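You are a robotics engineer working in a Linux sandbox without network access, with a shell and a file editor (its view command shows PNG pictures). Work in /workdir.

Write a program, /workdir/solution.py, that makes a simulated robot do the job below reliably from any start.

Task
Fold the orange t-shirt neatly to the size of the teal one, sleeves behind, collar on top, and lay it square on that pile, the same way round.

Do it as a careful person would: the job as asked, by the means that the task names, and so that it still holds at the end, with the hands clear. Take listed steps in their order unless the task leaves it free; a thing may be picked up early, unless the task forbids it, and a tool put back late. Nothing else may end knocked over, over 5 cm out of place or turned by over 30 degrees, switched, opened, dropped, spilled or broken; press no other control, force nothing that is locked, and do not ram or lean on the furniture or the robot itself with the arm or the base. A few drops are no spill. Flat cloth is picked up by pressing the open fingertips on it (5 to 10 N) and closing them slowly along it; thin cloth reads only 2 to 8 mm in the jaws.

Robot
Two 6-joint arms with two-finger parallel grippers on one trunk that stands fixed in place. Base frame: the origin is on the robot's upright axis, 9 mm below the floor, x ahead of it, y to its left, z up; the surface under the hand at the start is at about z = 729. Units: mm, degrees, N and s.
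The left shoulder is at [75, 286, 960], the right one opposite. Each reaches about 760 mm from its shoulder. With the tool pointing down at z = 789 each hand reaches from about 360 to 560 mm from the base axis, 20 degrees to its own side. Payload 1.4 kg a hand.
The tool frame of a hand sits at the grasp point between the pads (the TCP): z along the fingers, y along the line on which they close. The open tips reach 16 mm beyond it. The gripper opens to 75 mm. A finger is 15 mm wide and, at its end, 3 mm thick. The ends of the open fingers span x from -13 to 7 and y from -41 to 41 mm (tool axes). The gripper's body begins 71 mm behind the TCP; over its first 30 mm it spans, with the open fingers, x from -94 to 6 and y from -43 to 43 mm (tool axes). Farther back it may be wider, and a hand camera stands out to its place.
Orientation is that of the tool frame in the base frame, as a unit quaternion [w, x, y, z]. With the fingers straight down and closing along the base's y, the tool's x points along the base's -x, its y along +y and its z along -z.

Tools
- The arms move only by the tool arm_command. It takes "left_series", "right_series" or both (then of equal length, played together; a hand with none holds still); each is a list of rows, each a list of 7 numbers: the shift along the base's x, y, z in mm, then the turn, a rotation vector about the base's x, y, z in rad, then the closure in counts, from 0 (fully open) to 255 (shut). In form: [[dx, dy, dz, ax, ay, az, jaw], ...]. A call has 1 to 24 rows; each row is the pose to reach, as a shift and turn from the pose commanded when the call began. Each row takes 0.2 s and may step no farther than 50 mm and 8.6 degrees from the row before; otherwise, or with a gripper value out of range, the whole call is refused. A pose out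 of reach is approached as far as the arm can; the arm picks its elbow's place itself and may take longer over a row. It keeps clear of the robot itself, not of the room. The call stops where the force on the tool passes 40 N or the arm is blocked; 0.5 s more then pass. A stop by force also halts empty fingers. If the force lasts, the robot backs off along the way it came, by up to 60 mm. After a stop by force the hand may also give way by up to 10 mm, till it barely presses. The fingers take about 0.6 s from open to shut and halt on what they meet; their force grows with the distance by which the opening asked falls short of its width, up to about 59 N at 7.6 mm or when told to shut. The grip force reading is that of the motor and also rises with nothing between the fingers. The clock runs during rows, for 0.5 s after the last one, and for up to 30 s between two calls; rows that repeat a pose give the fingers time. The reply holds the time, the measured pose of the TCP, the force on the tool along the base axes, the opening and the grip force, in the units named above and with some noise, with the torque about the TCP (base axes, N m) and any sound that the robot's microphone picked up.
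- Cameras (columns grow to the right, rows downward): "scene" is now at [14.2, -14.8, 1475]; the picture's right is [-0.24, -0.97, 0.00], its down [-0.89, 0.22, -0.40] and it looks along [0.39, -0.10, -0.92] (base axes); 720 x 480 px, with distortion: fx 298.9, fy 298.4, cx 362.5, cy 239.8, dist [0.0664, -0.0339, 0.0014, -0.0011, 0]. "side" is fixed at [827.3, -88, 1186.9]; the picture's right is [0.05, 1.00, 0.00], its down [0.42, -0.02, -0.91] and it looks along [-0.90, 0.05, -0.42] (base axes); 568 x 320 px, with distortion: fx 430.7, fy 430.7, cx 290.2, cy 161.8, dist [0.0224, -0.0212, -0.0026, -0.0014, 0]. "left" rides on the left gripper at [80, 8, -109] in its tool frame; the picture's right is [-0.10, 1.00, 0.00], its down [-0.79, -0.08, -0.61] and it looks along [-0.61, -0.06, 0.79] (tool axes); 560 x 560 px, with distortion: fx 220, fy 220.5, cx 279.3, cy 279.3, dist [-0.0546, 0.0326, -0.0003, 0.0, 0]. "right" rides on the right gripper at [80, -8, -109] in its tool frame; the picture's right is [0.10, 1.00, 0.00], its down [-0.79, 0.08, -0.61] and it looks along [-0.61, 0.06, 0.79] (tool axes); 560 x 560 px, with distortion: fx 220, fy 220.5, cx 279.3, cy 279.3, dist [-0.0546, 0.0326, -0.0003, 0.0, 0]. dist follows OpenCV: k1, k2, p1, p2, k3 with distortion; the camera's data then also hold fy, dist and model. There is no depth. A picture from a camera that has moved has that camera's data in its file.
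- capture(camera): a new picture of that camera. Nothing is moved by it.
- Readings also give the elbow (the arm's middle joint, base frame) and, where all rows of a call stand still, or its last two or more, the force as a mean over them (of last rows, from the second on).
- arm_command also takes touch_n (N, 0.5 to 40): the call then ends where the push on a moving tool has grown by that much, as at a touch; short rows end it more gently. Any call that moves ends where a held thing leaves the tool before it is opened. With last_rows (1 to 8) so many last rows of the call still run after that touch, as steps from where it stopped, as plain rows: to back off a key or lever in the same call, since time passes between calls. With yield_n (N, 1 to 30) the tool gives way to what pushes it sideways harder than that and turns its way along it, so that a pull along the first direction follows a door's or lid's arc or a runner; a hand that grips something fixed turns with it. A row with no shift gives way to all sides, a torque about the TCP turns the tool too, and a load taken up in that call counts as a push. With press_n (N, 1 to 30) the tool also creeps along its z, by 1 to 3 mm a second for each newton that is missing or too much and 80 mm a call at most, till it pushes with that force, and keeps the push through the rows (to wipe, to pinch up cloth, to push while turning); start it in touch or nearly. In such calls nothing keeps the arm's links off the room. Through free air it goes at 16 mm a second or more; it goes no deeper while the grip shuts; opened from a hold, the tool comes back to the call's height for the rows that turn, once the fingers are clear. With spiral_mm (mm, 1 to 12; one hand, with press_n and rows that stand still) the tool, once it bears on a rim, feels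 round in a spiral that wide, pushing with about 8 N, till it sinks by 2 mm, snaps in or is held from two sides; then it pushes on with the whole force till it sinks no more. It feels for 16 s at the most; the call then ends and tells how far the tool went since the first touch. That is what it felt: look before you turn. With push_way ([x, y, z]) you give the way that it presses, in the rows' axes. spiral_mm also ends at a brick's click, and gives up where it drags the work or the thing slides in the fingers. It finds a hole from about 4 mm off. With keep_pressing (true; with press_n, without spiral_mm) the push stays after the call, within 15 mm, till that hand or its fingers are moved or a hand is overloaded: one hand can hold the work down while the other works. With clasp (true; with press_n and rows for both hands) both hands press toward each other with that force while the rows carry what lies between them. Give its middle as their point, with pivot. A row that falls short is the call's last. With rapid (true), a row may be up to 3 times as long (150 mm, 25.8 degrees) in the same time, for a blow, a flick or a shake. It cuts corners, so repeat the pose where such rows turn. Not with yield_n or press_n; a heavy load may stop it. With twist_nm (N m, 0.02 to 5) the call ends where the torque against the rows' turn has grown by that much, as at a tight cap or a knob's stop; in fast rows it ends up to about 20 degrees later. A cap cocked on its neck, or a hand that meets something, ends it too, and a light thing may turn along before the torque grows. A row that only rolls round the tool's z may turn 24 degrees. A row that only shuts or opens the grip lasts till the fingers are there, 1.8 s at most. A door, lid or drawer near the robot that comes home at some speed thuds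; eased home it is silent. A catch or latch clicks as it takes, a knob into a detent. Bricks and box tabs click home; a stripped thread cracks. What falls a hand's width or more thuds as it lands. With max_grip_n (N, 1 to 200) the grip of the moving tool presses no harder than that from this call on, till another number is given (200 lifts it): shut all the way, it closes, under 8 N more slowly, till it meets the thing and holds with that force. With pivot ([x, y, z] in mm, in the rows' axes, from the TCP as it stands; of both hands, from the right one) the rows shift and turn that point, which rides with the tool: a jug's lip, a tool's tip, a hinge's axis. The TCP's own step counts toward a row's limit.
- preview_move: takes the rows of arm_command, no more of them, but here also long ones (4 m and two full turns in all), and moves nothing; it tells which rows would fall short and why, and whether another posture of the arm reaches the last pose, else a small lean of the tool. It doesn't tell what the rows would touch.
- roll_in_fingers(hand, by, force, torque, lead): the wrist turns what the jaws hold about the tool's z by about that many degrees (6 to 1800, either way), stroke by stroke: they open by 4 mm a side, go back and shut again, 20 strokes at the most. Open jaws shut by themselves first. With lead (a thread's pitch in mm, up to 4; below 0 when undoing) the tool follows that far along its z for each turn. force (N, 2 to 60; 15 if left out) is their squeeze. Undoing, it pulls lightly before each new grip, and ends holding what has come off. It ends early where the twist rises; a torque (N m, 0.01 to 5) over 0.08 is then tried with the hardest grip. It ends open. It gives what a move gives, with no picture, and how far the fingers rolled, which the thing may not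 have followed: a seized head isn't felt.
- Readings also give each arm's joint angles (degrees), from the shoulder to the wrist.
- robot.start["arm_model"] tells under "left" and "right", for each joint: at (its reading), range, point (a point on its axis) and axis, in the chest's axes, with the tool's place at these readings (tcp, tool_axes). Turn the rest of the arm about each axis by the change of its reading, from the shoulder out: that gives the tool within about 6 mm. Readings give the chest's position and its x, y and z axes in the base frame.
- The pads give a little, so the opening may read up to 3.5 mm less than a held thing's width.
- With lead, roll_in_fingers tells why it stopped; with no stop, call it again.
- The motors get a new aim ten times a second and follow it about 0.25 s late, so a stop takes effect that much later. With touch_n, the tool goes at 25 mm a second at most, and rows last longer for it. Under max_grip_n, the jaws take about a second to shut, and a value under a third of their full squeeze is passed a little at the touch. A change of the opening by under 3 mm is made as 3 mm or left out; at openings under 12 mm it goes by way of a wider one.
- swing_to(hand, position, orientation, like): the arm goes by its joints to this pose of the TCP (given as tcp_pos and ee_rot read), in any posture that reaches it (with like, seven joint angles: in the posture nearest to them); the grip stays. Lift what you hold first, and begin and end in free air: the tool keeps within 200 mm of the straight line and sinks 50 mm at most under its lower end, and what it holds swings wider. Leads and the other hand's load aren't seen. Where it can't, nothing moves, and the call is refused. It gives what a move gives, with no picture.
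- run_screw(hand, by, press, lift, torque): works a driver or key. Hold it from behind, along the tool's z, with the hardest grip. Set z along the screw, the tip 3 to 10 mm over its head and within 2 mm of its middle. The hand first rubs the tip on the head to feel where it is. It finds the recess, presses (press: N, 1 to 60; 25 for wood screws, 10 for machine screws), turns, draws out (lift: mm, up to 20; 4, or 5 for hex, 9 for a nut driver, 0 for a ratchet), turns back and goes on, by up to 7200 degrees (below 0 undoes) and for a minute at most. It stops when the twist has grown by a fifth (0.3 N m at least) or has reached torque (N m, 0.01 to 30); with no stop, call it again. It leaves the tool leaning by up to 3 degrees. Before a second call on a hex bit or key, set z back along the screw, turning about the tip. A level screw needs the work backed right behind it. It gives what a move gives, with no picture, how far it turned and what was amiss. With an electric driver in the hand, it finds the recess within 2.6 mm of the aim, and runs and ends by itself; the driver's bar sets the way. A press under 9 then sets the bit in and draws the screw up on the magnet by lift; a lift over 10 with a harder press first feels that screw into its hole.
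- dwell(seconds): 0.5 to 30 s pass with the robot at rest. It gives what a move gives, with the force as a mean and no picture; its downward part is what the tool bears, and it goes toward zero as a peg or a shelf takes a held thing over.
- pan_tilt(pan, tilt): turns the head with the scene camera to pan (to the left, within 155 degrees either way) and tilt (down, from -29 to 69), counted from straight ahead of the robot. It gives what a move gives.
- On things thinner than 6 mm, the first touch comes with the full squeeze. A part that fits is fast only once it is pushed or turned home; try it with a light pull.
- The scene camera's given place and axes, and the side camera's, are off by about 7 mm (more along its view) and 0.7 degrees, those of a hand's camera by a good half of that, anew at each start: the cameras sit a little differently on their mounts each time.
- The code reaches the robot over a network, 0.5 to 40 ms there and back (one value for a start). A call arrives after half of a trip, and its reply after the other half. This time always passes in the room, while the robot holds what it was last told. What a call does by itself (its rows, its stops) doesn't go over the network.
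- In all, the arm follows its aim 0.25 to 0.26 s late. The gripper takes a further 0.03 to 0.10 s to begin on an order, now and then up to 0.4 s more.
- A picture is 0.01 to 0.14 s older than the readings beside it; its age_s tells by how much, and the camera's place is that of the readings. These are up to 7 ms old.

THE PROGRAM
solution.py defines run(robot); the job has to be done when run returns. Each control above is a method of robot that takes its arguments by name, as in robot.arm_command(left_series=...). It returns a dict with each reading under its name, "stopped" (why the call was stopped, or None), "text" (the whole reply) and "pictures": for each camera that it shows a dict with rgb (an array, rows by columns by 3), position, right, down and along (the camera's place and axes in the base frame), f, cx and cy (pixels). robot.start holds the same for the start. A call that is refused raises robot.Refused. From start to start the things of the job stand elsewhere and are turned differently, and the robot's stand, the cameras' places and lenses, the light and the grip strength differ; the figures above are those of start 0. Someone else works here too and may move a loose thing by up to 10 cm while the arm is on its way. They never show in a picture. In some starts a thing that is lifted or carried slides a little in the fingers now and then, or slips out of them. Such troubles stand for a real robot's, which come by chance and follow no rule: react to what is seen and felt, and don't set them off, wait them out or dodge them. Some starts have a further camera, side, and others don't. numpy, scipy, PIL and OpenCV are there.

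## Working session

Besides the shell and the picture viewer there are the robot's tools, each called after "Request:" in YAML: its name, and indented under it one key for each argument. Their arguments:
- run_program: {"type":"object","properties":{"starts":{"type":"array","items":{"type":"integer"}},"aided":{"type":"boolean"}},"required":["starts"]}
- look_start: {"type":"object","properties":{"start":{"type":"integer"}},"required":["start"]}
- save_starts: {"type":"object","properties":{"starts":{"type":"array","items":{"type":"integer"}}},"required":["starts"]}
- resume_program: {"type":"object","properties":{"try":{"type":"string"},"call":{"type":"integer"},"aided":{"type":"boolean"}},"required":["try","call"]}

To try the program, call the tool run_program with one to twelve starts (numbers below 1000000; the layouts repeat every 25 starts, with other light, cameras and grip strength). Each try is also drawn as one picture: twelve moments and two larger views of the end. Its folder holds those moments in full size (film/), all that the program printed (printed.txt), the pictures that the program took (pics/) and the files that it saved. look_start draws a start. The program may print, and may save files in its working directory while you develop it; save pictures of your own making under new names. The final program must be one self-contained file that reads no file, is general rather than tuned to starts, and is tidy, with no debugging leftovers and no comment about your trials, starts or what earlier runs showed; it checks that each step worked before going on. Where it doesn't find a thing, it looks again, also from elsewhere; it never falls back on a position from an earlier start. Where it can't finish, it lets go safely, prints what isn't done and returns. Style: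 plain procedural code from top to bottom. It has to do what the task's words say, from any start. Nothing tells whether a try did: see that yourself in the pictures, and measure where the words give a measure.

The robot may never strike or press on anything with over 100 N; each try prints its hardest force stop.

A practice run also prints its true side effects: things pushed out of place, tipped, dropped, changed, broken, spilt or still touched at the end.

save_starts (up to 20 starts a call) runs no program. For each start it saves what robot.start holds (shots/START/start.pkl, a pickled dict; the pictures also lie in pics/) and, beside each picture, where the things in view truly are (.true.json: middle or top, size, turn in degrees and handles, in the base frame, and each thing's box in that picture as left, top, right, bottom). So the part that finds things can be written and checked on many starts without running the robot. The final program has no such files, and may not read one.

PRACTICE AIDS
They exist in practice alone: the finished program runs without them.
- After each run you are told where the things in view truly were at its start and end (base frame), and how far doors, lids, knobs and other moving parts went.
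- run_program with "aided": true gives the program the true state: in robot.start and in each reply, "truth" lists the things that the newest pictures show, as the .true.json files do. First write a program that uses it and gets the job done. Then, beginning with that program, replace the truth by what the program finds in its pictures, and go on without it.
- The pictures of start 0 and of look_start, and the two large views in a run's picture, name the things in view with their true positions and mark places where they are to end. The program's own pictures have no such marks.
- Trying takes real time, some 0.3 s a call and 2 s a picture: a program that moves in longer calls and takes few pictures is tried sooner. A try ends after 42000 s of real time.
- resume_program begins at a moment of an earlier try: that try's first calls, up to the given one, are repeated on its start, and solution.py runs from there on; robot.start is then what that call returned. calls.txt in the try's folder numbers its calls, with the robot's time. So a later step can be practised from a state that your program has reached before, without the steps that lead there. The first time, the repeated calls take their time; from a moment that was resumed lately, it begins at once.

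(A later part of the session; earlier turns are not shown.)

```bash
cd /workdir/dev && ls -la && wc -l a_motion.py b_vision.py c_hands.py d_steps.py dbg.py fake.py
```

```text
total 120
drwxr-xr-x 3 agent agent  4096 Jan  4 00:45 .
drwxr-xr-x 8 agent agent  4096 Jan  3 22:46 ..
-rw-r--r-- 1 agent agent  1022 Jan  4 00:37 S.py
-rw-r--r-- 1 agent agent  8831 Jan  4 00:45 a_motion.py
-rw-r--r-- 1 agent agent 11099 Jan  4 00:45 b_vision.py
-rwxr-xr-x 1 agent agent   176 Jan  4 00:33 build.sh
-rw-r--r-- 1 agent agent  9448 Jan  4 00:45 c_hands.py
-rw-r--r-- 1 agent agent  1641 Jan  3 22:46 common.py
-rw-r--r-- 1 agent agent 17869 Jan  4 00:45 d_steps.py
-rw-r--r-- 1 agent agent  2222 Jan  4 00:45 dbg.py
-rw-r--r-- 1 agent agent  1753 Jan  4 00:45 fake.py
-rw-r--r-- 1 agent agent   573 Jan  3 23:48 lay.py
drwxr-xr-x 2 agent agent  4096 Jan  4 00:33 old
-rw-r--r-- 1 agent agent   298 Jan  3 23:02 quiet.py
-rw-r--r-- 1 agent agent   506 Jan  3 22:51 show.py
-rw-r--r-- 1 agent agent   621 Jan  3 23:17 tv.py
-rw-r--r-- 1 agent agent  1116 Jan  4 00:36 v1.py
-rw-r--r-- 1 agent agent   538 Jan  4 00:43 v2.py
-rw-r--r-- 1 agent agent  1347 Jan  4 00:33 x_survey.py
  206 a_motion.py
  228 b_vision.py
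  189 c_hands.py
  353 d_steps.py
   37 dbg.py
   30 fake.py
 1043 total
```

```bash
cd /workdir/dev && cat a_motion.py && cat c_hands.py
```

```text
"""Folds the orange t-shirt and lays it on the pile of folded shirts.

Lengths are in mm, angles in degrees, places in the robot's base frame.
"""
import itertools

import cv2
import numpy as np
from scipy import ndimage
from scipy.optimize import least_squares
from scipy.spatial.transform import Rotation

# ---------------------------------------------------------------- the robot

HANDS = ("left", "right")
SIDE = {"left": 1.0, "right": -1.0}
UP = np.array([0.0, 0.0, 1.0])
BASE = {"left": np.array([60.0, 300.0, 960.0]), "right": np.array([60.0, -300.0, 960.0])}
SHOULDER_OUT, UPPER_ARM, FOREARM, FOREARM_BEND = 20.0, 264.0, 252.3, 13.76
WRIST, TOOL, TOOL_OFFSET = 74.0, 166.3, 44.0
JOINT_LOW = np.array([-140.0, -85.0, 20.0, -86.0, -84.0, -115.0])
JOINT_HIGH = np.array([140.0, 115.0, 165.0, 86.0, 84.0, 115.0])
TIP = np.array([-3.0, 0.0, 13.0])  # middle of the fingertips, in tool axes
# The hand's bulk as balls (x, y, z in tool axes, radius): fingers, body, wrist, camera.
HAND_BALLS = np.array([[0, 0, -10, 14], [-15, 0, -45, 30], [-44, 0, -85, 52], [-44, 0, -125, 36],
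                       [-44, 0, -170, 48], [80, 0, -109, 24], [30, 0, -100, 12]], float)
SHELF_MIDDLE = np.array([-50.0, 0.0, 863.0])  # the shelf that carries the arms
SHELF_HALF = np.array([200.0, 420.0, 30.0])


# ---------------------------------------------------------------- geometry

def unit(v):
    return v / (np.linalg.norm(v, axis=-1, keepdims=True) + 1e-12)


def wrap(angle):
    return (angle + 180.0) % 360.0 - 180.0


def heading(v):
    return np.degrees(np.arctan2(v[..., 1], v[..., 0]))


def way(angle):
    return np.stack([np.cos(np.radians(angle)), np.sin(np.radians(angle))], -1)


def at(xy, z):
    return np.array([xy[0], xy[1], z], float)


def over(value, limit=0.0):
    return np.maximum(0.0, value - limit)


def placed(points, pose):
    """Points (to the left, ahead) of a frame (x, y, heading), as places on the table."""
    points, pose = np.asarray(points, float), np.asarray(pose, float)
    return (pose[..., :2] + points[..., :1] * way(pose[..., 2] + 90)
            + points[..., 1:2] * way(pose[..., 2]))


def local(places, pose):
    """The reverse of placed."""
    return (places - pose[:2]) @ np.stack([way(pose[2] + 90), way(pose[2])], -1)


def angle_between(rots, others):
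    """The turn from each orientation of one stack to each of another."""
    trace = rots.reshape(-1, 9) @ others.reshape(-1, 9).T
    return np.degrees(np.arccos(np.clip((trace - 1) / 2, -1, 1)))


def turned(axis, angle):
    return Rotation.from_rotvec(np.multiply.outer(angle, axis), degrees=True).as_matrix()


def tool_rot(yaw, lean=0.0, bank=0.0):
    """Fingers down, the back of the hand facing yaw; the tips lean that way, and bank to its left."""
    yaw, lean, bank = np.broadcast_arrays(yaw, lean, bank)
    angles = np.stack([yaw, 180.0 - lean, -bank], -1).reshape(-1, 3)
    return Rotation.from_euler("ZYX", angles, degrees=True).as_matrix().reshape(yaw.shape + (3, 3))


def joints_for(hand, pos, rot):
    """Joint angles for a stack of tool poses; beyond reach the elbow angle leaves its range."""
    x, z = rot[..., 0], rot[..., 2]
    wrist = pos - TOOL * z - TOOL_OFFSET * x - BASE[hand]
    yaw = np.arctan2(wrist[..., 1], wrist[..., 0])
    out = np.stack([np.cos(yaw), np.sin(yaw), 0 * yaw], -1)
    pitch = np.arctan2((z * out).sum(-1), z[..., 2]) % (2 * np.pi)
    bank = np.arcsin(np.clip((z * np.cross(UP, out)).sum(-1), -1, 1))
    r = np.hypot(wrist[..., 0], wrist[..., 1]) - SHOULDER_OUT - WRIST * np.sin(pitch)
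    h = wrist[..., 2] - WRIST * np.cos(pitch)
    c = (r * r + h * h - UPPER_ARM ** 2 - FOREARM ** 2) / (2 * UPPER_ARM * FOREARM)
    bend = np.arccos(np.clip(c, -1, 1)) - over(c, 1)
    shoulder = np.arctan2(r, h) - np.arctan2(FOREARM * np.sin(bend), UPPER_ARM + FOREARM * np.cos(bend))
    elbow = bend + np.radians(FOREARM_BEND)
    x0 = np.cos(pitch)[..., None] * out - np.sin(pitch)[..., None] * UP
    roll = np.arctan2((np.cross(x0, x) * z).sum(-1), (x0 * x).sum(-1))
    return np.degrees(np.stack([yaw, shoulder, elbow, pitch - shoulder - elbow, bank, roll], -1))


def pose_for(hand, joints):
    """The tool pose at these joint angles."""
    yaw, shoulder, elbow, flex, bank, roll = np.radians(joints)
    out = np.array([np.cos(yaw), np.sin(yaw), 0])
    pitch = shoulder + elbow + flex
    slopes = np.array([shoulder, shoulder + elbow - np.radians(FOREARM_BEND), pitch, pitch + np.pi / 2])
    upper, fore, link, x0 = np.outer(np.sin(slopes), out) + np.outer(np.cos(slopes), UP)
    wrist = BASE[hand] + SHOULDER_OUT * out + UPPER_ARM * upper + FOREARM * fore + WRIST * link
    z = np.cos(bank) * link + np.sin(bank) * np.cross(UP, out)
    x = np.cos(roll) * x0 + np.sin(roll) * np.cross(z, x0)
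    return wrist + TOOL * z + TOOL_OFFSET * x, np.stack([x, np.cross(z, x), z], -1)


def joint_room(hand, pos, rot):
    """How far the tightest joint is from its end."""
    joints = joints_for(hand, pos, rot)
    return np.minimum(joints - JOINT_LOW, JOINT_HIGH - joints).min(-1)


def ball_places(pos, rot):
    return pos[..., None, :] + np.einsum("...ij,kj->...ki", rot, HAND_BALLS[:, :3])


# ---------------------------------------------------------------- moving the arms
# A stance is (place of the TCP, orientation, opening). job["aim"] holds each hand's commanded one.

def measured(job, hand):
    w, x, y, z = job["reply"][hand + "_ee_rot"]
    return np.array(job["reply"][hand + "_tcp_pos"], float), Rotation.from_quat([x, y, z, w]).as_matrix()


def tip_of(stance):
    return stance[0] + stance[1] @ TIP


def stance_at(tip, rot, gap):
    return tip - rot @ TIP, rot, gap


def rows_needed(start, goal, step, turn):
    share = max(np.linalg.norm(goal[0] - start[0]) / step, angle_between(start[1], goal[1]).item() / turn)
    return max(1, int(np.ceil(share)))


def line(start, goal, rows):
    """Evenly spaced stances that lead from one stance to another."""
    turn = Rotation.from_matrix(goal[1] @ start[1].T).as_rotvec()
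    return [(start[0] + (goal[0] - start[0]) * s, Rotation.from_rotvec(turn * s).as_matrix() @ start[1], goal[2])
            for s in np.arange(1, rows + 1) / rows]


def play(job, paths):
    """Takes the hands through equally long lists of stances. False if the robot stopped on the way."""
    rows = {hand: [job["aim"][hand]] for hand in paths}
    for goals in zip(*paths.values()):
        count = max(rows_needed(rows[hand][-1], goal, 125, 22) for hand, goal in zip(paths, goals))
        for hand, goal in zip(paths, goals):
            rows[hand] += line(rows[hand][-1], goal, count)
    series = {}
    for hand, (first, *rest) in rows.items():
        series[hand + "_series"] = [
            np.r_[pos - first[0], Rotation.from_matrix(rot @ first[1].T).as_rotvec(),
                  np.clip(255 * (1 - gap / 75), 0, 255)].tolist() for pos, rot, gap in rest[:24]]
    reply = job["reply"] = job["robot"].arm_command(**series, rapid=True)
    for hand, path in rows.items():
        pos, rot, gap = path[:25][-1]
        fell_short = (hand + " hand out of reach" in reply["text"]
                      and np.linalg.norm(measured(job, hand)[0] - pos) > 12)
        if reply["stopped"] or fell_short:
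            pos, rot = measured(job, hand)
            job["adrift"].add(hand)
        job["aim"][hand] = (pos, rot, gap)
    rest = {hand: path[25:] for hand, path in rows.items() if len(path) > 25}
    return not reply["stopped"] and (not rest or play(job, rest))


def set_gap(job, hands, gap):
    return play(job, {hand: [(*job["aim"][hand][:2], gap)] for hand in hands})


def travel(job, goals):
    """Moves through free air, by the joints, to a stance for each hand."""
    starts = {hand: joints_for(hand, *job["aim"][hand][:2]) for hand in goals}
    ends = {hand: joints_for(hand, *goals[hand][:2]) for hand in goals}
    pace = np.array([12, 12, 12, 18, 18, 20])
    count = 1 + int(max(np.linalg.norm((ends[hand] - starts[hand]) / pace) for hand in goals))
    return play(job, {hand: [(*pose_for(hand, joints), goals[hand][2])
                             for joints in np.linspace(starts[hand], ends[hand], count + 1)[1:]]
                      for hand in goals})


def park(job):
    """Takes the open hands out of the scene camera's view of the table."""
    goals = {hand: (*pose_for(hand, [SIDE[hand] * 62, 0, 100, 70, 0, 0]), job["aim"][hand][2])
             for hand in HANDS if job["aim"][hand][2] > 0}
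    if not travel(job, goals):
        travel(job, goals)
    for hand in sorted(job["adrift"] & set(goals)):
        x, y, z, w = Rotation.from_matrix(goals[hand][1]).as_quat().tolist()
        job["reply"] = job["robot"].swing_to(hand=hand, position=goals[hand][0].tolist(), orientation=[w, x, y, z])
        job["aim"][hand] = goals[hand]
        job["adrift"].remove(hand)


# ---------------------------------------------------------------- handling cloth
# A route is a list of points (u, v, height over the table) for a fingertip, in the frame of a pose.

def every(*values):
    """All combinations of the values, one to a row."""
    return np.stack(np.meshgrid(*values), -1).reshape(-1, len(values)).astype(float)


WRIST_ANGLES = every(np.arange(-49, 106, 7), np.arange(-36, 37, 12), np.arange(-110, 111, 10))
WRIST_TURNS = tool_rot(0, WRIST_ANGLES[:, 0], WRIST_ANGLES[:, 1]) @ turned(UP, WRIST_ANGLES[:, 2])
GRIP_YAWS, GRIP_LEANS = every(np.arange(-180, 180, 5), np.arange(-35, 46, 5)).T
GRIP_ROTS = tool_rot(GRIP_YAWS, GRIP_LEANS)
LAY_POSES = every(np.arange(200, 801, 20), np.arange(-500, 501, 20), np.arange(-180, 180, 5))


def above(job, place, height):
    return at(place, job["table_z"] + height)


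def strain(job, hand, tip, rots):
    """A penalty for orientations that bring a joint near its end or the hand near shelf, table or pile."""
    pos = tip - rots @ TIP
    balls, radii = ball_places(pos, rots), HAND_BALLS[:, 3]
    shelf = np.linalg.norm(over(abs(balls - SHELF_MIDDLE), SHELF_HALF), axis=-1) - radii
    ground = job["table_z"] + PILE_HEIGHT * (outside_box(balls[..., :2], job["pile"], PILE_SIZE) < radii)
    height = (balls[..., 2] - radii - ground)[..., 2:]
    return 40 * over(4, joint_room(hand, pos, rots)) + 20 * over(24, shelf.min(-1)) + 20 * over(4, height.min(-1))


def reachable_path(job, hand, wishes):
    """Stances that follow the wished fingertip places exactly and their orientations as well as the arm can."""
    rots, cost, layers = job["aim"][hand][1][None], np.zeros(1), []
    for tip, wished, _ in wishes:
        options = np.concatenate([turned(UP, heading(tip - BASE[hand])) @ WRIST_TURNS, wished[None]])
        own = strain(job, hand, tip, options) + angle_between(options, wished)[:, 0]
        best = np.argsort(own)[:350]
        step = angle_between(options[best], rots)
        total = cost + 0.08 * step ** 2 + 5 * over(step, 20)
        rots, cost = options[best], total.min(1) + own[best]
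        layers.append((rots, total.argmin(1)))
    choice, path = cost.argmin(), []
    for (tip, _, gap), (rots, before) in zip(wishes[::-1], layers[::-1]):
        path.insert(0, stance_at(tip, rots[choice], gap))
        choice = before[choice]
    return path


def carry(job, waypoints, steps):
    """Takes the fingertips through waypoints (place, wished orientation), each leg at its step per row."""
    wishes = {hand: [(tip_of(job["aim"][hand]), *job["aim"][hand][1:])] for hand in waypoints}
    for leg, step in enumerate(steps):
        goals = {hand: (*points[leg], job["aim"][hand][2]) for hand, points in waypoints.items()}
        count = max(rows_needed(wishes[hand][-1], goals[hand], step, 12) for hand in goals)
        for hand in goals:
            wishes[hand] += line(wishes[hand][-1], goals[hand], count)
    return play(job, {hand: reachable_path(job, hand, path[1:]) for hand, path in wishes.items()})


def holds(job, hand):
    return job["aim"][hand][2] == 0 and job["reply"][hand + "_grip_width"] > 0.6


def follow(job, pose, routes, rots, steps):
    """Carries the cloth along routes. False if a hand lost it or was stopped."""
    waypoints = {hand: [(above(job, placed(point, pose), point[2]), rots[hand]) for point in route]
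                 for hand, route in routes.items()}
    return carry(job, waypoints, steps) and all(holds(job, hand) for hand in routes)


def choose_grips(job, spots, weight):
    """For each hand's (place, heading to close along): the cost and the grips (place, orientation)."""
    options = []
    for hand, (place, axis) in spots.items():
        cost = (strain(job, hand, above(job, place, 0), GRIP_ROTS) + strain(job, hand, above(job, place, 50), GRIP_ROTS)
                + weight * abs(wrap(2 * (GRIP_YAWS + 90 - axis))) / 2 + 0.02 * GRIP_LEANS ** 2
                + 0.1 * abs(wrap(GRIP_YAWS + SIDE[hand] * 50)))
        best = np.argsort(cost)[:120]
        rots = GRIP_ROTS[best]
        options.append((cost[best], rots, ball_places(above(job, place, 0) - rots @ TIP, rots)))
    total = options[0][0]
    if len(spots) == 2:
        apart = np.linalg.norm(options[0][2][:, None, :, None] - options[1][2][None, :, None], axis=-1)
        room = (apart - HAND_BALLS[:, 3, None] - HAND_BALLS[:, 3]).min((2, 3))
        total = (total[:, None] + options[1][0] + 10 * over(50, room)
                 + crossing_cost(spots["left"][0], spots["right"][0], 140))
    picks = np.unravel_index(total.argmin(), total.shape)
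    return total.min(), {hand: (spots[hand][0], option[1][k]) for hand, option, k in zip(spots, options, picks)}


def grips_for(job, spots, weight):
    """Gives one or two spots to the hands that suit them best, in the spots' order. None if out of reach."""
    cost, grips = min((choose_grips(job, dict(zip(hands, spots)), weight)
                       for hands in itertools.permutations(HANDS, len(spots))), key=lambda choice: choice[0])
    return grips if cost < 260 else None


def crossing_cost(left, right, room=210):
    """A penalty for places of the two hands at which one comes near or across the other's arm."""
    cost = 0
    for hand, own, other in (("left", left, right), ("right", right, left)):
        arm = unit(own - BASE[hand][:2])
        apart = other - own
        aside = SIDE[hand] * (arm[..., 1] * apart[..., 0] - arm[..., 0] * apart[..., 1])
        cost = cost + 3 * over(room, aside + 0.5 * over((arm * apart).sum(-1)))
    return cost


def reach_cost(hand, places, height=None):
    """A penalty for places where a hand can hardly hold cloth at this height, or (no height) pinch it."""
    far = 590 if height is None else np.interp(height, [0, 100, 240, 430, 560], [670, 720, 745, 725, 660])
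    distance = np.linalg.norm(places - BASE[hand][:2], axis=-1)
    near = 275 if height is None else 245
    return (0.3 * over(distance, far - 60) + 2 * over(distance, far) + 6 * over(distance, far + 30)
            + 3 * over(near, places[..., 0]) + 2 * over(near, distance))


def pinch_cost(one, other):
    """A penalty for two places that the hands can hardly pinch together."""
    return np.minimum(*(reach_cost("left", left) + reach_cost("right", right) + crossing_cost(left, right)
                        for left, right in ((one, other), (other, one))))


def free_room(job, places):
    """How far places are from the table's edge and from the pile."""
    return np.minimum(-outside_box(places, job["table"], TABLE_SIZE), outside_box(places, job["pile"], PILE_SIZE))


def lay_cost(job, routes, footprint):
    """The cost, for each of LAY_POSES, of the hands' routes and of the cloth's footprint (u, v, weight)."""
    cost = np.zeros(len(LAY_POSES))
    for point in footprint:
        room = free_room(job, placed(point, LAY_POSES))
        cost += point[2] * (0.15 * over(50, room) + over(15, room))
    for points in zip(*routes.values()):
        places = {hand: placed(point, LAY_POSES) for hand, point in zip(routes, points)}
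        cost += sum(reach_cost(hand, places[hand], point[2]) for hand, point in zip(routes, points)) / 2
        if len(places) == 2:
            cost += crossing_cost(places["left"], places["right"]) / 2
    return cost + sum(3 * over(30, free_room(job, place)) for place in places.values())


def ground_at(job, place):
    return PILE_HEIGHT if outside_box(place, job["pile"], PILE_SIZE) < 10 else 0.0


def pinch(job, grips, gap, outline):
    """Presses the open fingertips on the cloth and shuts them. True if every hand holds it."""
    hover = {}
    for hand, (place, rot) in grips.items():
        tip = above(job, place, 135)
        options = np.concatenate([turned(UP, heading(tip - BASE[hand])) @ WRIST_TURNS, rot[None]])
        best = np.argmin(strain(job, hand, tip, options) + angle_between(options, rot)[:, 0])
        hover[hand] = stance_at(tip, options[best], gap)
    if not travel(job, hover) or has_moved(job, outline):
        park(job)
        return False
    waypoints = {}
    for hand, (place, rot) in grips.items():
        waypoints[hand] = [(above(job, place, ground_at(job, place) + height), rot) for height in (50, 24)]
    pressed = {}
    for hand, (place, rot) in grips.items():
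        give = 19 * (np.linalg.norm(place - BASE[hand][:2]) / 450) ** 2  # of the soft arm, under about 7 N
        pressed[hand] = [stance_at(above(job, place, ground_at(job, place) + height), rot, gap)
                         for height in (16, 9, 3, 3 - give / 2, 3 - give)]
    if carry(job, waypoints, [45, 26]) and play(job, pressed) and set_gap(job, grips, 0):
        if all(holds(job, hand) for hand in grips):
            return True
    let_go(job, grips)
    return False


def has_moved(job, outline):
    """Whether the shirt now shows where it did not lie before."""
    now = find_shirt(job, look(job))
    return now is not None and np.mean([depth_in(outline, place) < -8 for place in now[::5]]) > 0.08


def let_go(job, hands, gap=32):
    """Opens the hands, draws them up out of the cloth and parks both arms."""
    set_gap(job, hands, gap)
    waypoints = {}
    for hand in hands:
        tip, rot = tip_of(job["aim"][hand]), job["aim"][hand][1]
        clear = tip + 60 * unit(UP - rot[:, 2])
        waypoints[hand] = [(clear, rot), (np.maximum(clear, [290, -np.inf, job["table_z"] + 170]), rot)]
    carry(job, waypoints, [25, 60])
    park(job)
```

```bash
cd /workdir/dev && cat b_vision.py
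```

```text
# ---------------------------------------------------------------- seeing
# Pictures are redrawn as plan views: GRID holds the place on the table of each of their cells.

CELL = 2.0
CORNER = np.array([-200.0, -1000.0])
GRID = CORNER + CELL * np.stack(np.meshgrid(np.arange(750), np.arange(1000)), -1)


def project(picture, points):
    """The pixels at which a camera sees these points."""
    d = np.asarray(points, float) - picture["position"]
    depth = np.maximum(d @ picture["along"], 1e-3)
    x, y = d @ picture["right"] / depth, d @ picture["down"] / depth
    k1, k2, p1, p2, k3 = picture.get("dist", np.zeros(5))
    r2 = x * x + y * y
    radial = 1 + k1 * r2 + k2 * r2 ** 2 + k3 * r2 ** 3
    u = x * radial + 2 * p1 * x * y + p2 * (r2 + 2 * x * x)
    v = y * radial + p1 * (r2 + 2 * y * y) + 2 * p2 * x * y
    pixels = np.stack([picture["f"] * u + picture["cx"], picture.get("fy", picture["f"]) * v + picture["cy"]], -1)
    pixels[r2 > 2.6] = -1000
    return pixels


def resample(picture, places, height):
    """The colours that the picture shows at a grid of places on a level plane."""
    pixels = project(picture, np.dstack([places, np.full(places.shape[:2], height)])).astype(np.float32)
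    return cv2.remap(picture["rgb"], pixels[..., 0], pixels[..., 1], cv2.INTER_LINEAR).astype(np.float32)


def corrected(picture, fix):
    """The picture with its camera shifted and turned by fix, given in the camera's own axes."""
    axes = np.stack([picture["right"], picture["down"], picture["along"]], -1)
    right, down, along = (axes @ Rotation.from_rotvec(fix[3:6], degrees=True).as_matrix()).T
    return dict(picture, position=picture["position"] + axes @ fix[:3], right=right, down=down, along=along)


def look(job):
    return corrected(job["robot"].capture(camera="scene")["pictures"]["scene"], job["camera_fix"])


def find_fingertip(picture, pos, rot, side):
    """Where one open fingertip should be, the pixel at which it shows, and how clearly it does."""
    tip = pos + rot @ [5, side * 39, 15]
    end, root = project(picture, [tip, pos + rot @ [-12, side * 43, -25]])
    along = unit(end - root)
    back = -np.arange(1.0, 7.0)
    flank = 2 - back / 4
    probes = (np.outer(np.r_[back, back, back, 1.5, 2.5], along)
              + np.outer(np.r_[0 * back, flank, -flank, 0, 0], [-along[1], along[0]]))
    shifts = np.arange(-15, 15.1, 0.5)
    tries = end + np.stack(np.meshgrid(shifts, shifts), -1).reshape(-1, 2)
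    light = np.log(picture["rgb"].max(-1).astype(np.float32) + 25)
    seen = ndimage.map_coordinates(light, (tries[:, None] + probes).T[::-1], order=1, mode="nearest")
    finger, one_side, other_side, beyond = np.split(seen, [6, 12, 18])
    score = (np.minimum(one_side, other_side) - finger).mean(0) + beyond.min(0) - finger[:2].mean(0)
    return tip, tries[score.argmax()], score.max()


def is_orange(rgb):
    red, green, blue = np.moveaxis(rgb, -1, 0)
    return (red - blue > 0.2 * (red + blue + 20)) & (red > 1.08 * green)


def is_teal(rgb):
    red, green, blue = np.moveaxis(rgb, -1, 0)
    return (green - red > 0.12 * (green + red + 20)) & (abs(green - blue) < 0.55 * (green - red)) & (green > 90)


def behind_shelf(picture, places, height):
    """Which places the shelf hides from the scene camera, with a margin."""
    eye = picture["position"]
    share = (eye[2] - SHELF_MIDDLE[2] - SHELF_HALF[2]) / (eye[2] - height)
    return (abs(eye[:2] + share * (places - eye[:2]) - SHELF_MIDDLE[:2]) < SHELF_HALF[:2] + 22).all(-1)


def largest_outline(mask, least_area):
    contours = cv2.findContours(mask.astype(np.uint8), cv2.RETR_EXTERNAL, cv2.CHAIN_APPROX_NONE)[0]
    contours = [c for c in contours if cv2.contourArea(c) * CELL ** 2 > least_area]
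    return CORNER + CELL * max(contours, key=cv2.contourArea)[:, 0] if contours else None


def distance_to(points, polygon):
    """How far each point is from the polygon's edge."""
    edges = np.roll(polygon, -1, 0) - polygon
    offsets = points[:, None] - polygon
    share = np.clip((offsets * edges).sum(-1) / ((edges ** 2).sum(-1) + 1e-9), 0, 1)
    return np.linalg.norm(offsets - share[..., None] * edges, axis=-1).min(1)


def outside_box(places, pose, size):
    """How far places lie outside a rectangle about a pose; negative inside it."""
    beyond = abs(local(places, pose)) - np.asarray(size) / 2
    return np.linalg.norm(over(beyond), axis=-1) - over(-beyond.max(-1))


def mirrored(half):
    half = np.array(half, float)
    return np.vstack([half, half[::-1] * [-1, 1]])


TABLE_SIZE = (1275.0, 700.0)
PILE_HEIGHT = 42.0
PILE_SIZE = np.array([184.0, 222.0])
FOLDED_SHAPE = mirrored([(45, -111), (81, -106), (87, -40), (88, 76), (82, 86), (61, 93), (49, 103), (39, 96), (15, 92)])


def find_pile(job, picture):
    """The pile's pose (its middle and the heading of its collar), or None."""
    height = job["table_z"] + PILE_HEIGHT - 8
    outline = largest_outline(is_teal(resample(picture, GRID, height)), 4000)
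    if outline is None:
        return None
    edge = outline[~behind_shelf(picture, outline, height)][::2]
    fits = [least_squares(lambda pose: distance_to(local(edge, pose), FOLDED_SHAPE), np.r_[middle, angle],
                          loss="cauchy", f_scale=3, max_nfev=30)
            for angle in range(0, 360, 30) for middle in (edge.mean(0), edge.mean(0) - 60 * way(angle))]
    best = min(fits, key=lambda fit: fit.cost)
    return np.r_[best.x[:2], wrap(best.x[2])] if np.percentile(best.fun, 75) < 8 else None


def find_table(job, picture):
    """The pose of the table-sized rectangle that best covers the plain surface round the pile."""
    steps = 8.0 * np.arange(-170, 171)
    offsets = np.stack(np.meshgrid(steps, steps), -1)
    places = job["pile"][:2] + offsets
    view = resample(dict(picture, rgb=cv2.GaussianBlur(picture["rgb"], (0, 0), 1.5)), places, job["table_z"])
    seen = view.any(-1) & ~behind_shelf(picture, places, job["table_z"])
    light = np.log(view + 20)
    tint = light - light.mean(-1, keepdims=True)
    near_pile = seen & ~is_orange(view) & (abs(outside_box(places, job["pile"], PILE_SIZE) - 90) < 40)
    off_tint = np.linalg.norm(tint - np.median(tint[near_pile], 0), axis=-1)
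    grain = ndimage.uniform_filter(np.hypot(*np.gradient(light.mean(-1))), 3)
    plain = np.exp(-(off_tint / 0.05) ** 2 - (grain / 0.03) ** 2)
    plain = np.where(seen, plain, 0.4).astype(np.float32)
    best_score, best_pose = -1.0, None
    for angle in np.arange(-90, 90, 1.0):
        cells = ((placed(offsets, [0, 0, angle]) - steps[0]) / 8).astype(np.float32)
        score = cv2.blur(cv2.remap(plain, cells[..., 0], cells[..., 1], cv2.INTER_LINEAR),
                         [round(size / 8) for size in TABLE_SIZE], borderType=cv2.BORDER_CONSTANT)
        if score.max() > best_score:
            middle = placed(offsets.reshape(-1, 2)[score.argmax()], np.r_[job["pile"][:2], angle])
            best_score, best_pose = score.max(), np.r_[middle, angle]
    return best_pose


def find_shirt(job, picture, height=6.0):
    """The outline of the orange shirt, taken to lie this high over the table, or None."""
    on_table = outside_box(GRID, job["table"], TABLE_SIZE) < 15
    mask = is_orange(resample(picture, GRID, job["table_z"] + height)) & on_table
    return largest_outline(ndimage.binary_opening(mask), 3000)


# The flat shirt: u to the left of its middle line, v up from the hem.
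SHIRT_LENGTH, SHIRT_WIDTH = 428.0, 302.0
BODY_MARKS = mirrored([(20, 0), (60, 0), (100, 0), (150, 50), (150, 95), (150, 140), (150, 185),
                       (118, 396), (100, 403), (82, 410), (62, 418), (35, 420), (12, 417)])


def fit_body(outline):
    """The pose of the hem's middle if the shirt lies flat, and how far each mark is from the outline."""
    polygon = cv2.approxPolyDP(outline.astype(np.float32), 1.5, True)[:, 0]
    on_hem = np.outer(BODY_MARKS[:, 1] == 0, [0, 1])

    def misses(guess):
        return np.r_[distance_to(placed(BODY_MARKS - [0, 220] + guess[3] * on_hem, guess), polygon), guess[3] / 4]

    fits = [least_squares(misses, np.r_[outline.mean(0), angle, 0], loss="cauchy", f_scale=7, max_nfev=40)
            for angle in range(0, 360, 15)]
    best = min(fits, key=lambda fit: fit.cost)
    return np.r_[placed([0, -220], best.x), wrap(best.x[2])], abs(best.fun)


def collar_mark(picture, neck, height):
    """How clearly the curved seam of the front collar shows below the pose of the neck's middle."""
    across, down = np.meshgrid(np.arange(-100.0, 101, 2), np.arange(-10.0, 171, 2))
    light = np.log(resample(picture, placed(np.dstack([across, -down]), neck), height).sum(-1) + 10)
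    dark = cv2.GaussianBlur(light, (0, 0), 4) - cv2.GaussianBlur(light, (0, 0), 1)
    dark = np.clip(dark / (1.5 * np.median(abs(dark[20:, 20:-20])) + 1e-4), -3, 3)
    seam = np.zeros((21, 45), np.float32)
    cv2.ellipse(seam, (22, -10), (24, 30), 0, 25, 155, 1.0)
    match = cv2.matchTemplate(dark, seam / seam.sum(), cv2.TM_CCORR)
    return match[11:29, 20:37].max()


def find_corners(outline):
    """The outline's outward corners and, for each, the direction that leads into the cloth."""
    ahead, behind = (unit(np.roll(outline, shift, 0) - outline) for shift in (14, -14))
    sharpness = ndimage.gaussian_filter1d((ahead * behind).sum(-1), 1.5, mode="wrap")
    inward = unit(ahead + behind)
    peaks = (sharpness > -0.72) & (sharpness == ndimage.maximum_filter1d(sharpness, 17, mode="wrap"))
    return [(outline[k], inward[k]) for k in np.flatnonzero(peaks)
            if depth_in(outline, outline[k] + 8 * inward[k]) > 0]


def depth_in(outline, place):
    return cv2.pointPolygonTest(outline.astype(np.float32), place.tolist(), True)


def find_hem(outline):
    """The pose of the straight, square-ended edge that looks most like the hem, and its length; or None."""
    corners = [corner for corner, _ in find_corners(outline)]
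    best_miss, best = 14.0, None
    for one, other in itertools.permutations(corners, 2):
        length = np.linalg.norm(one - other)
        pose = np.r_[(one + other) / 2, heading(one - other) - 90]
        if not 230 < length < 335 or depth_in(outline, placed([0, 70], pose)) < 25:
            continue
        marks = mirrored([(0.1, 0), (0.25, 0), (0.4, 0), (0.5, 35), (0.5, 70), (0.5, 105)]) * [length, 1]
        miss = distance_to(placed(marks, pose), outline).mean() + abs(length - SHIRT_WIDTH) / 12
        if miss < best_miss:
            best_miss, best = miss, (pose, length)
    return best


def edge_along(outline, pose, u, far):
    """Where the line at u of this frame meets the outline at its near or far end (as v)."""
    points = local(outline, pose)
    crossing = points[abs(points[:, 0] - u) < abs(points[:, 0] - u).min() + 3, 1]
    return crossing.max() if far else crossing.min()


def sides_at(outline, pose, levels):
    """The right and left edge (as u) of the outline at each level v of this frame."""
    u, v = local(outline, pose).T
    bands = [u[abs(v - level) < abs(v - level).min() + 4] for level in levels]
    return np.array([(band.min(), band.max()) for band in bands])
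```

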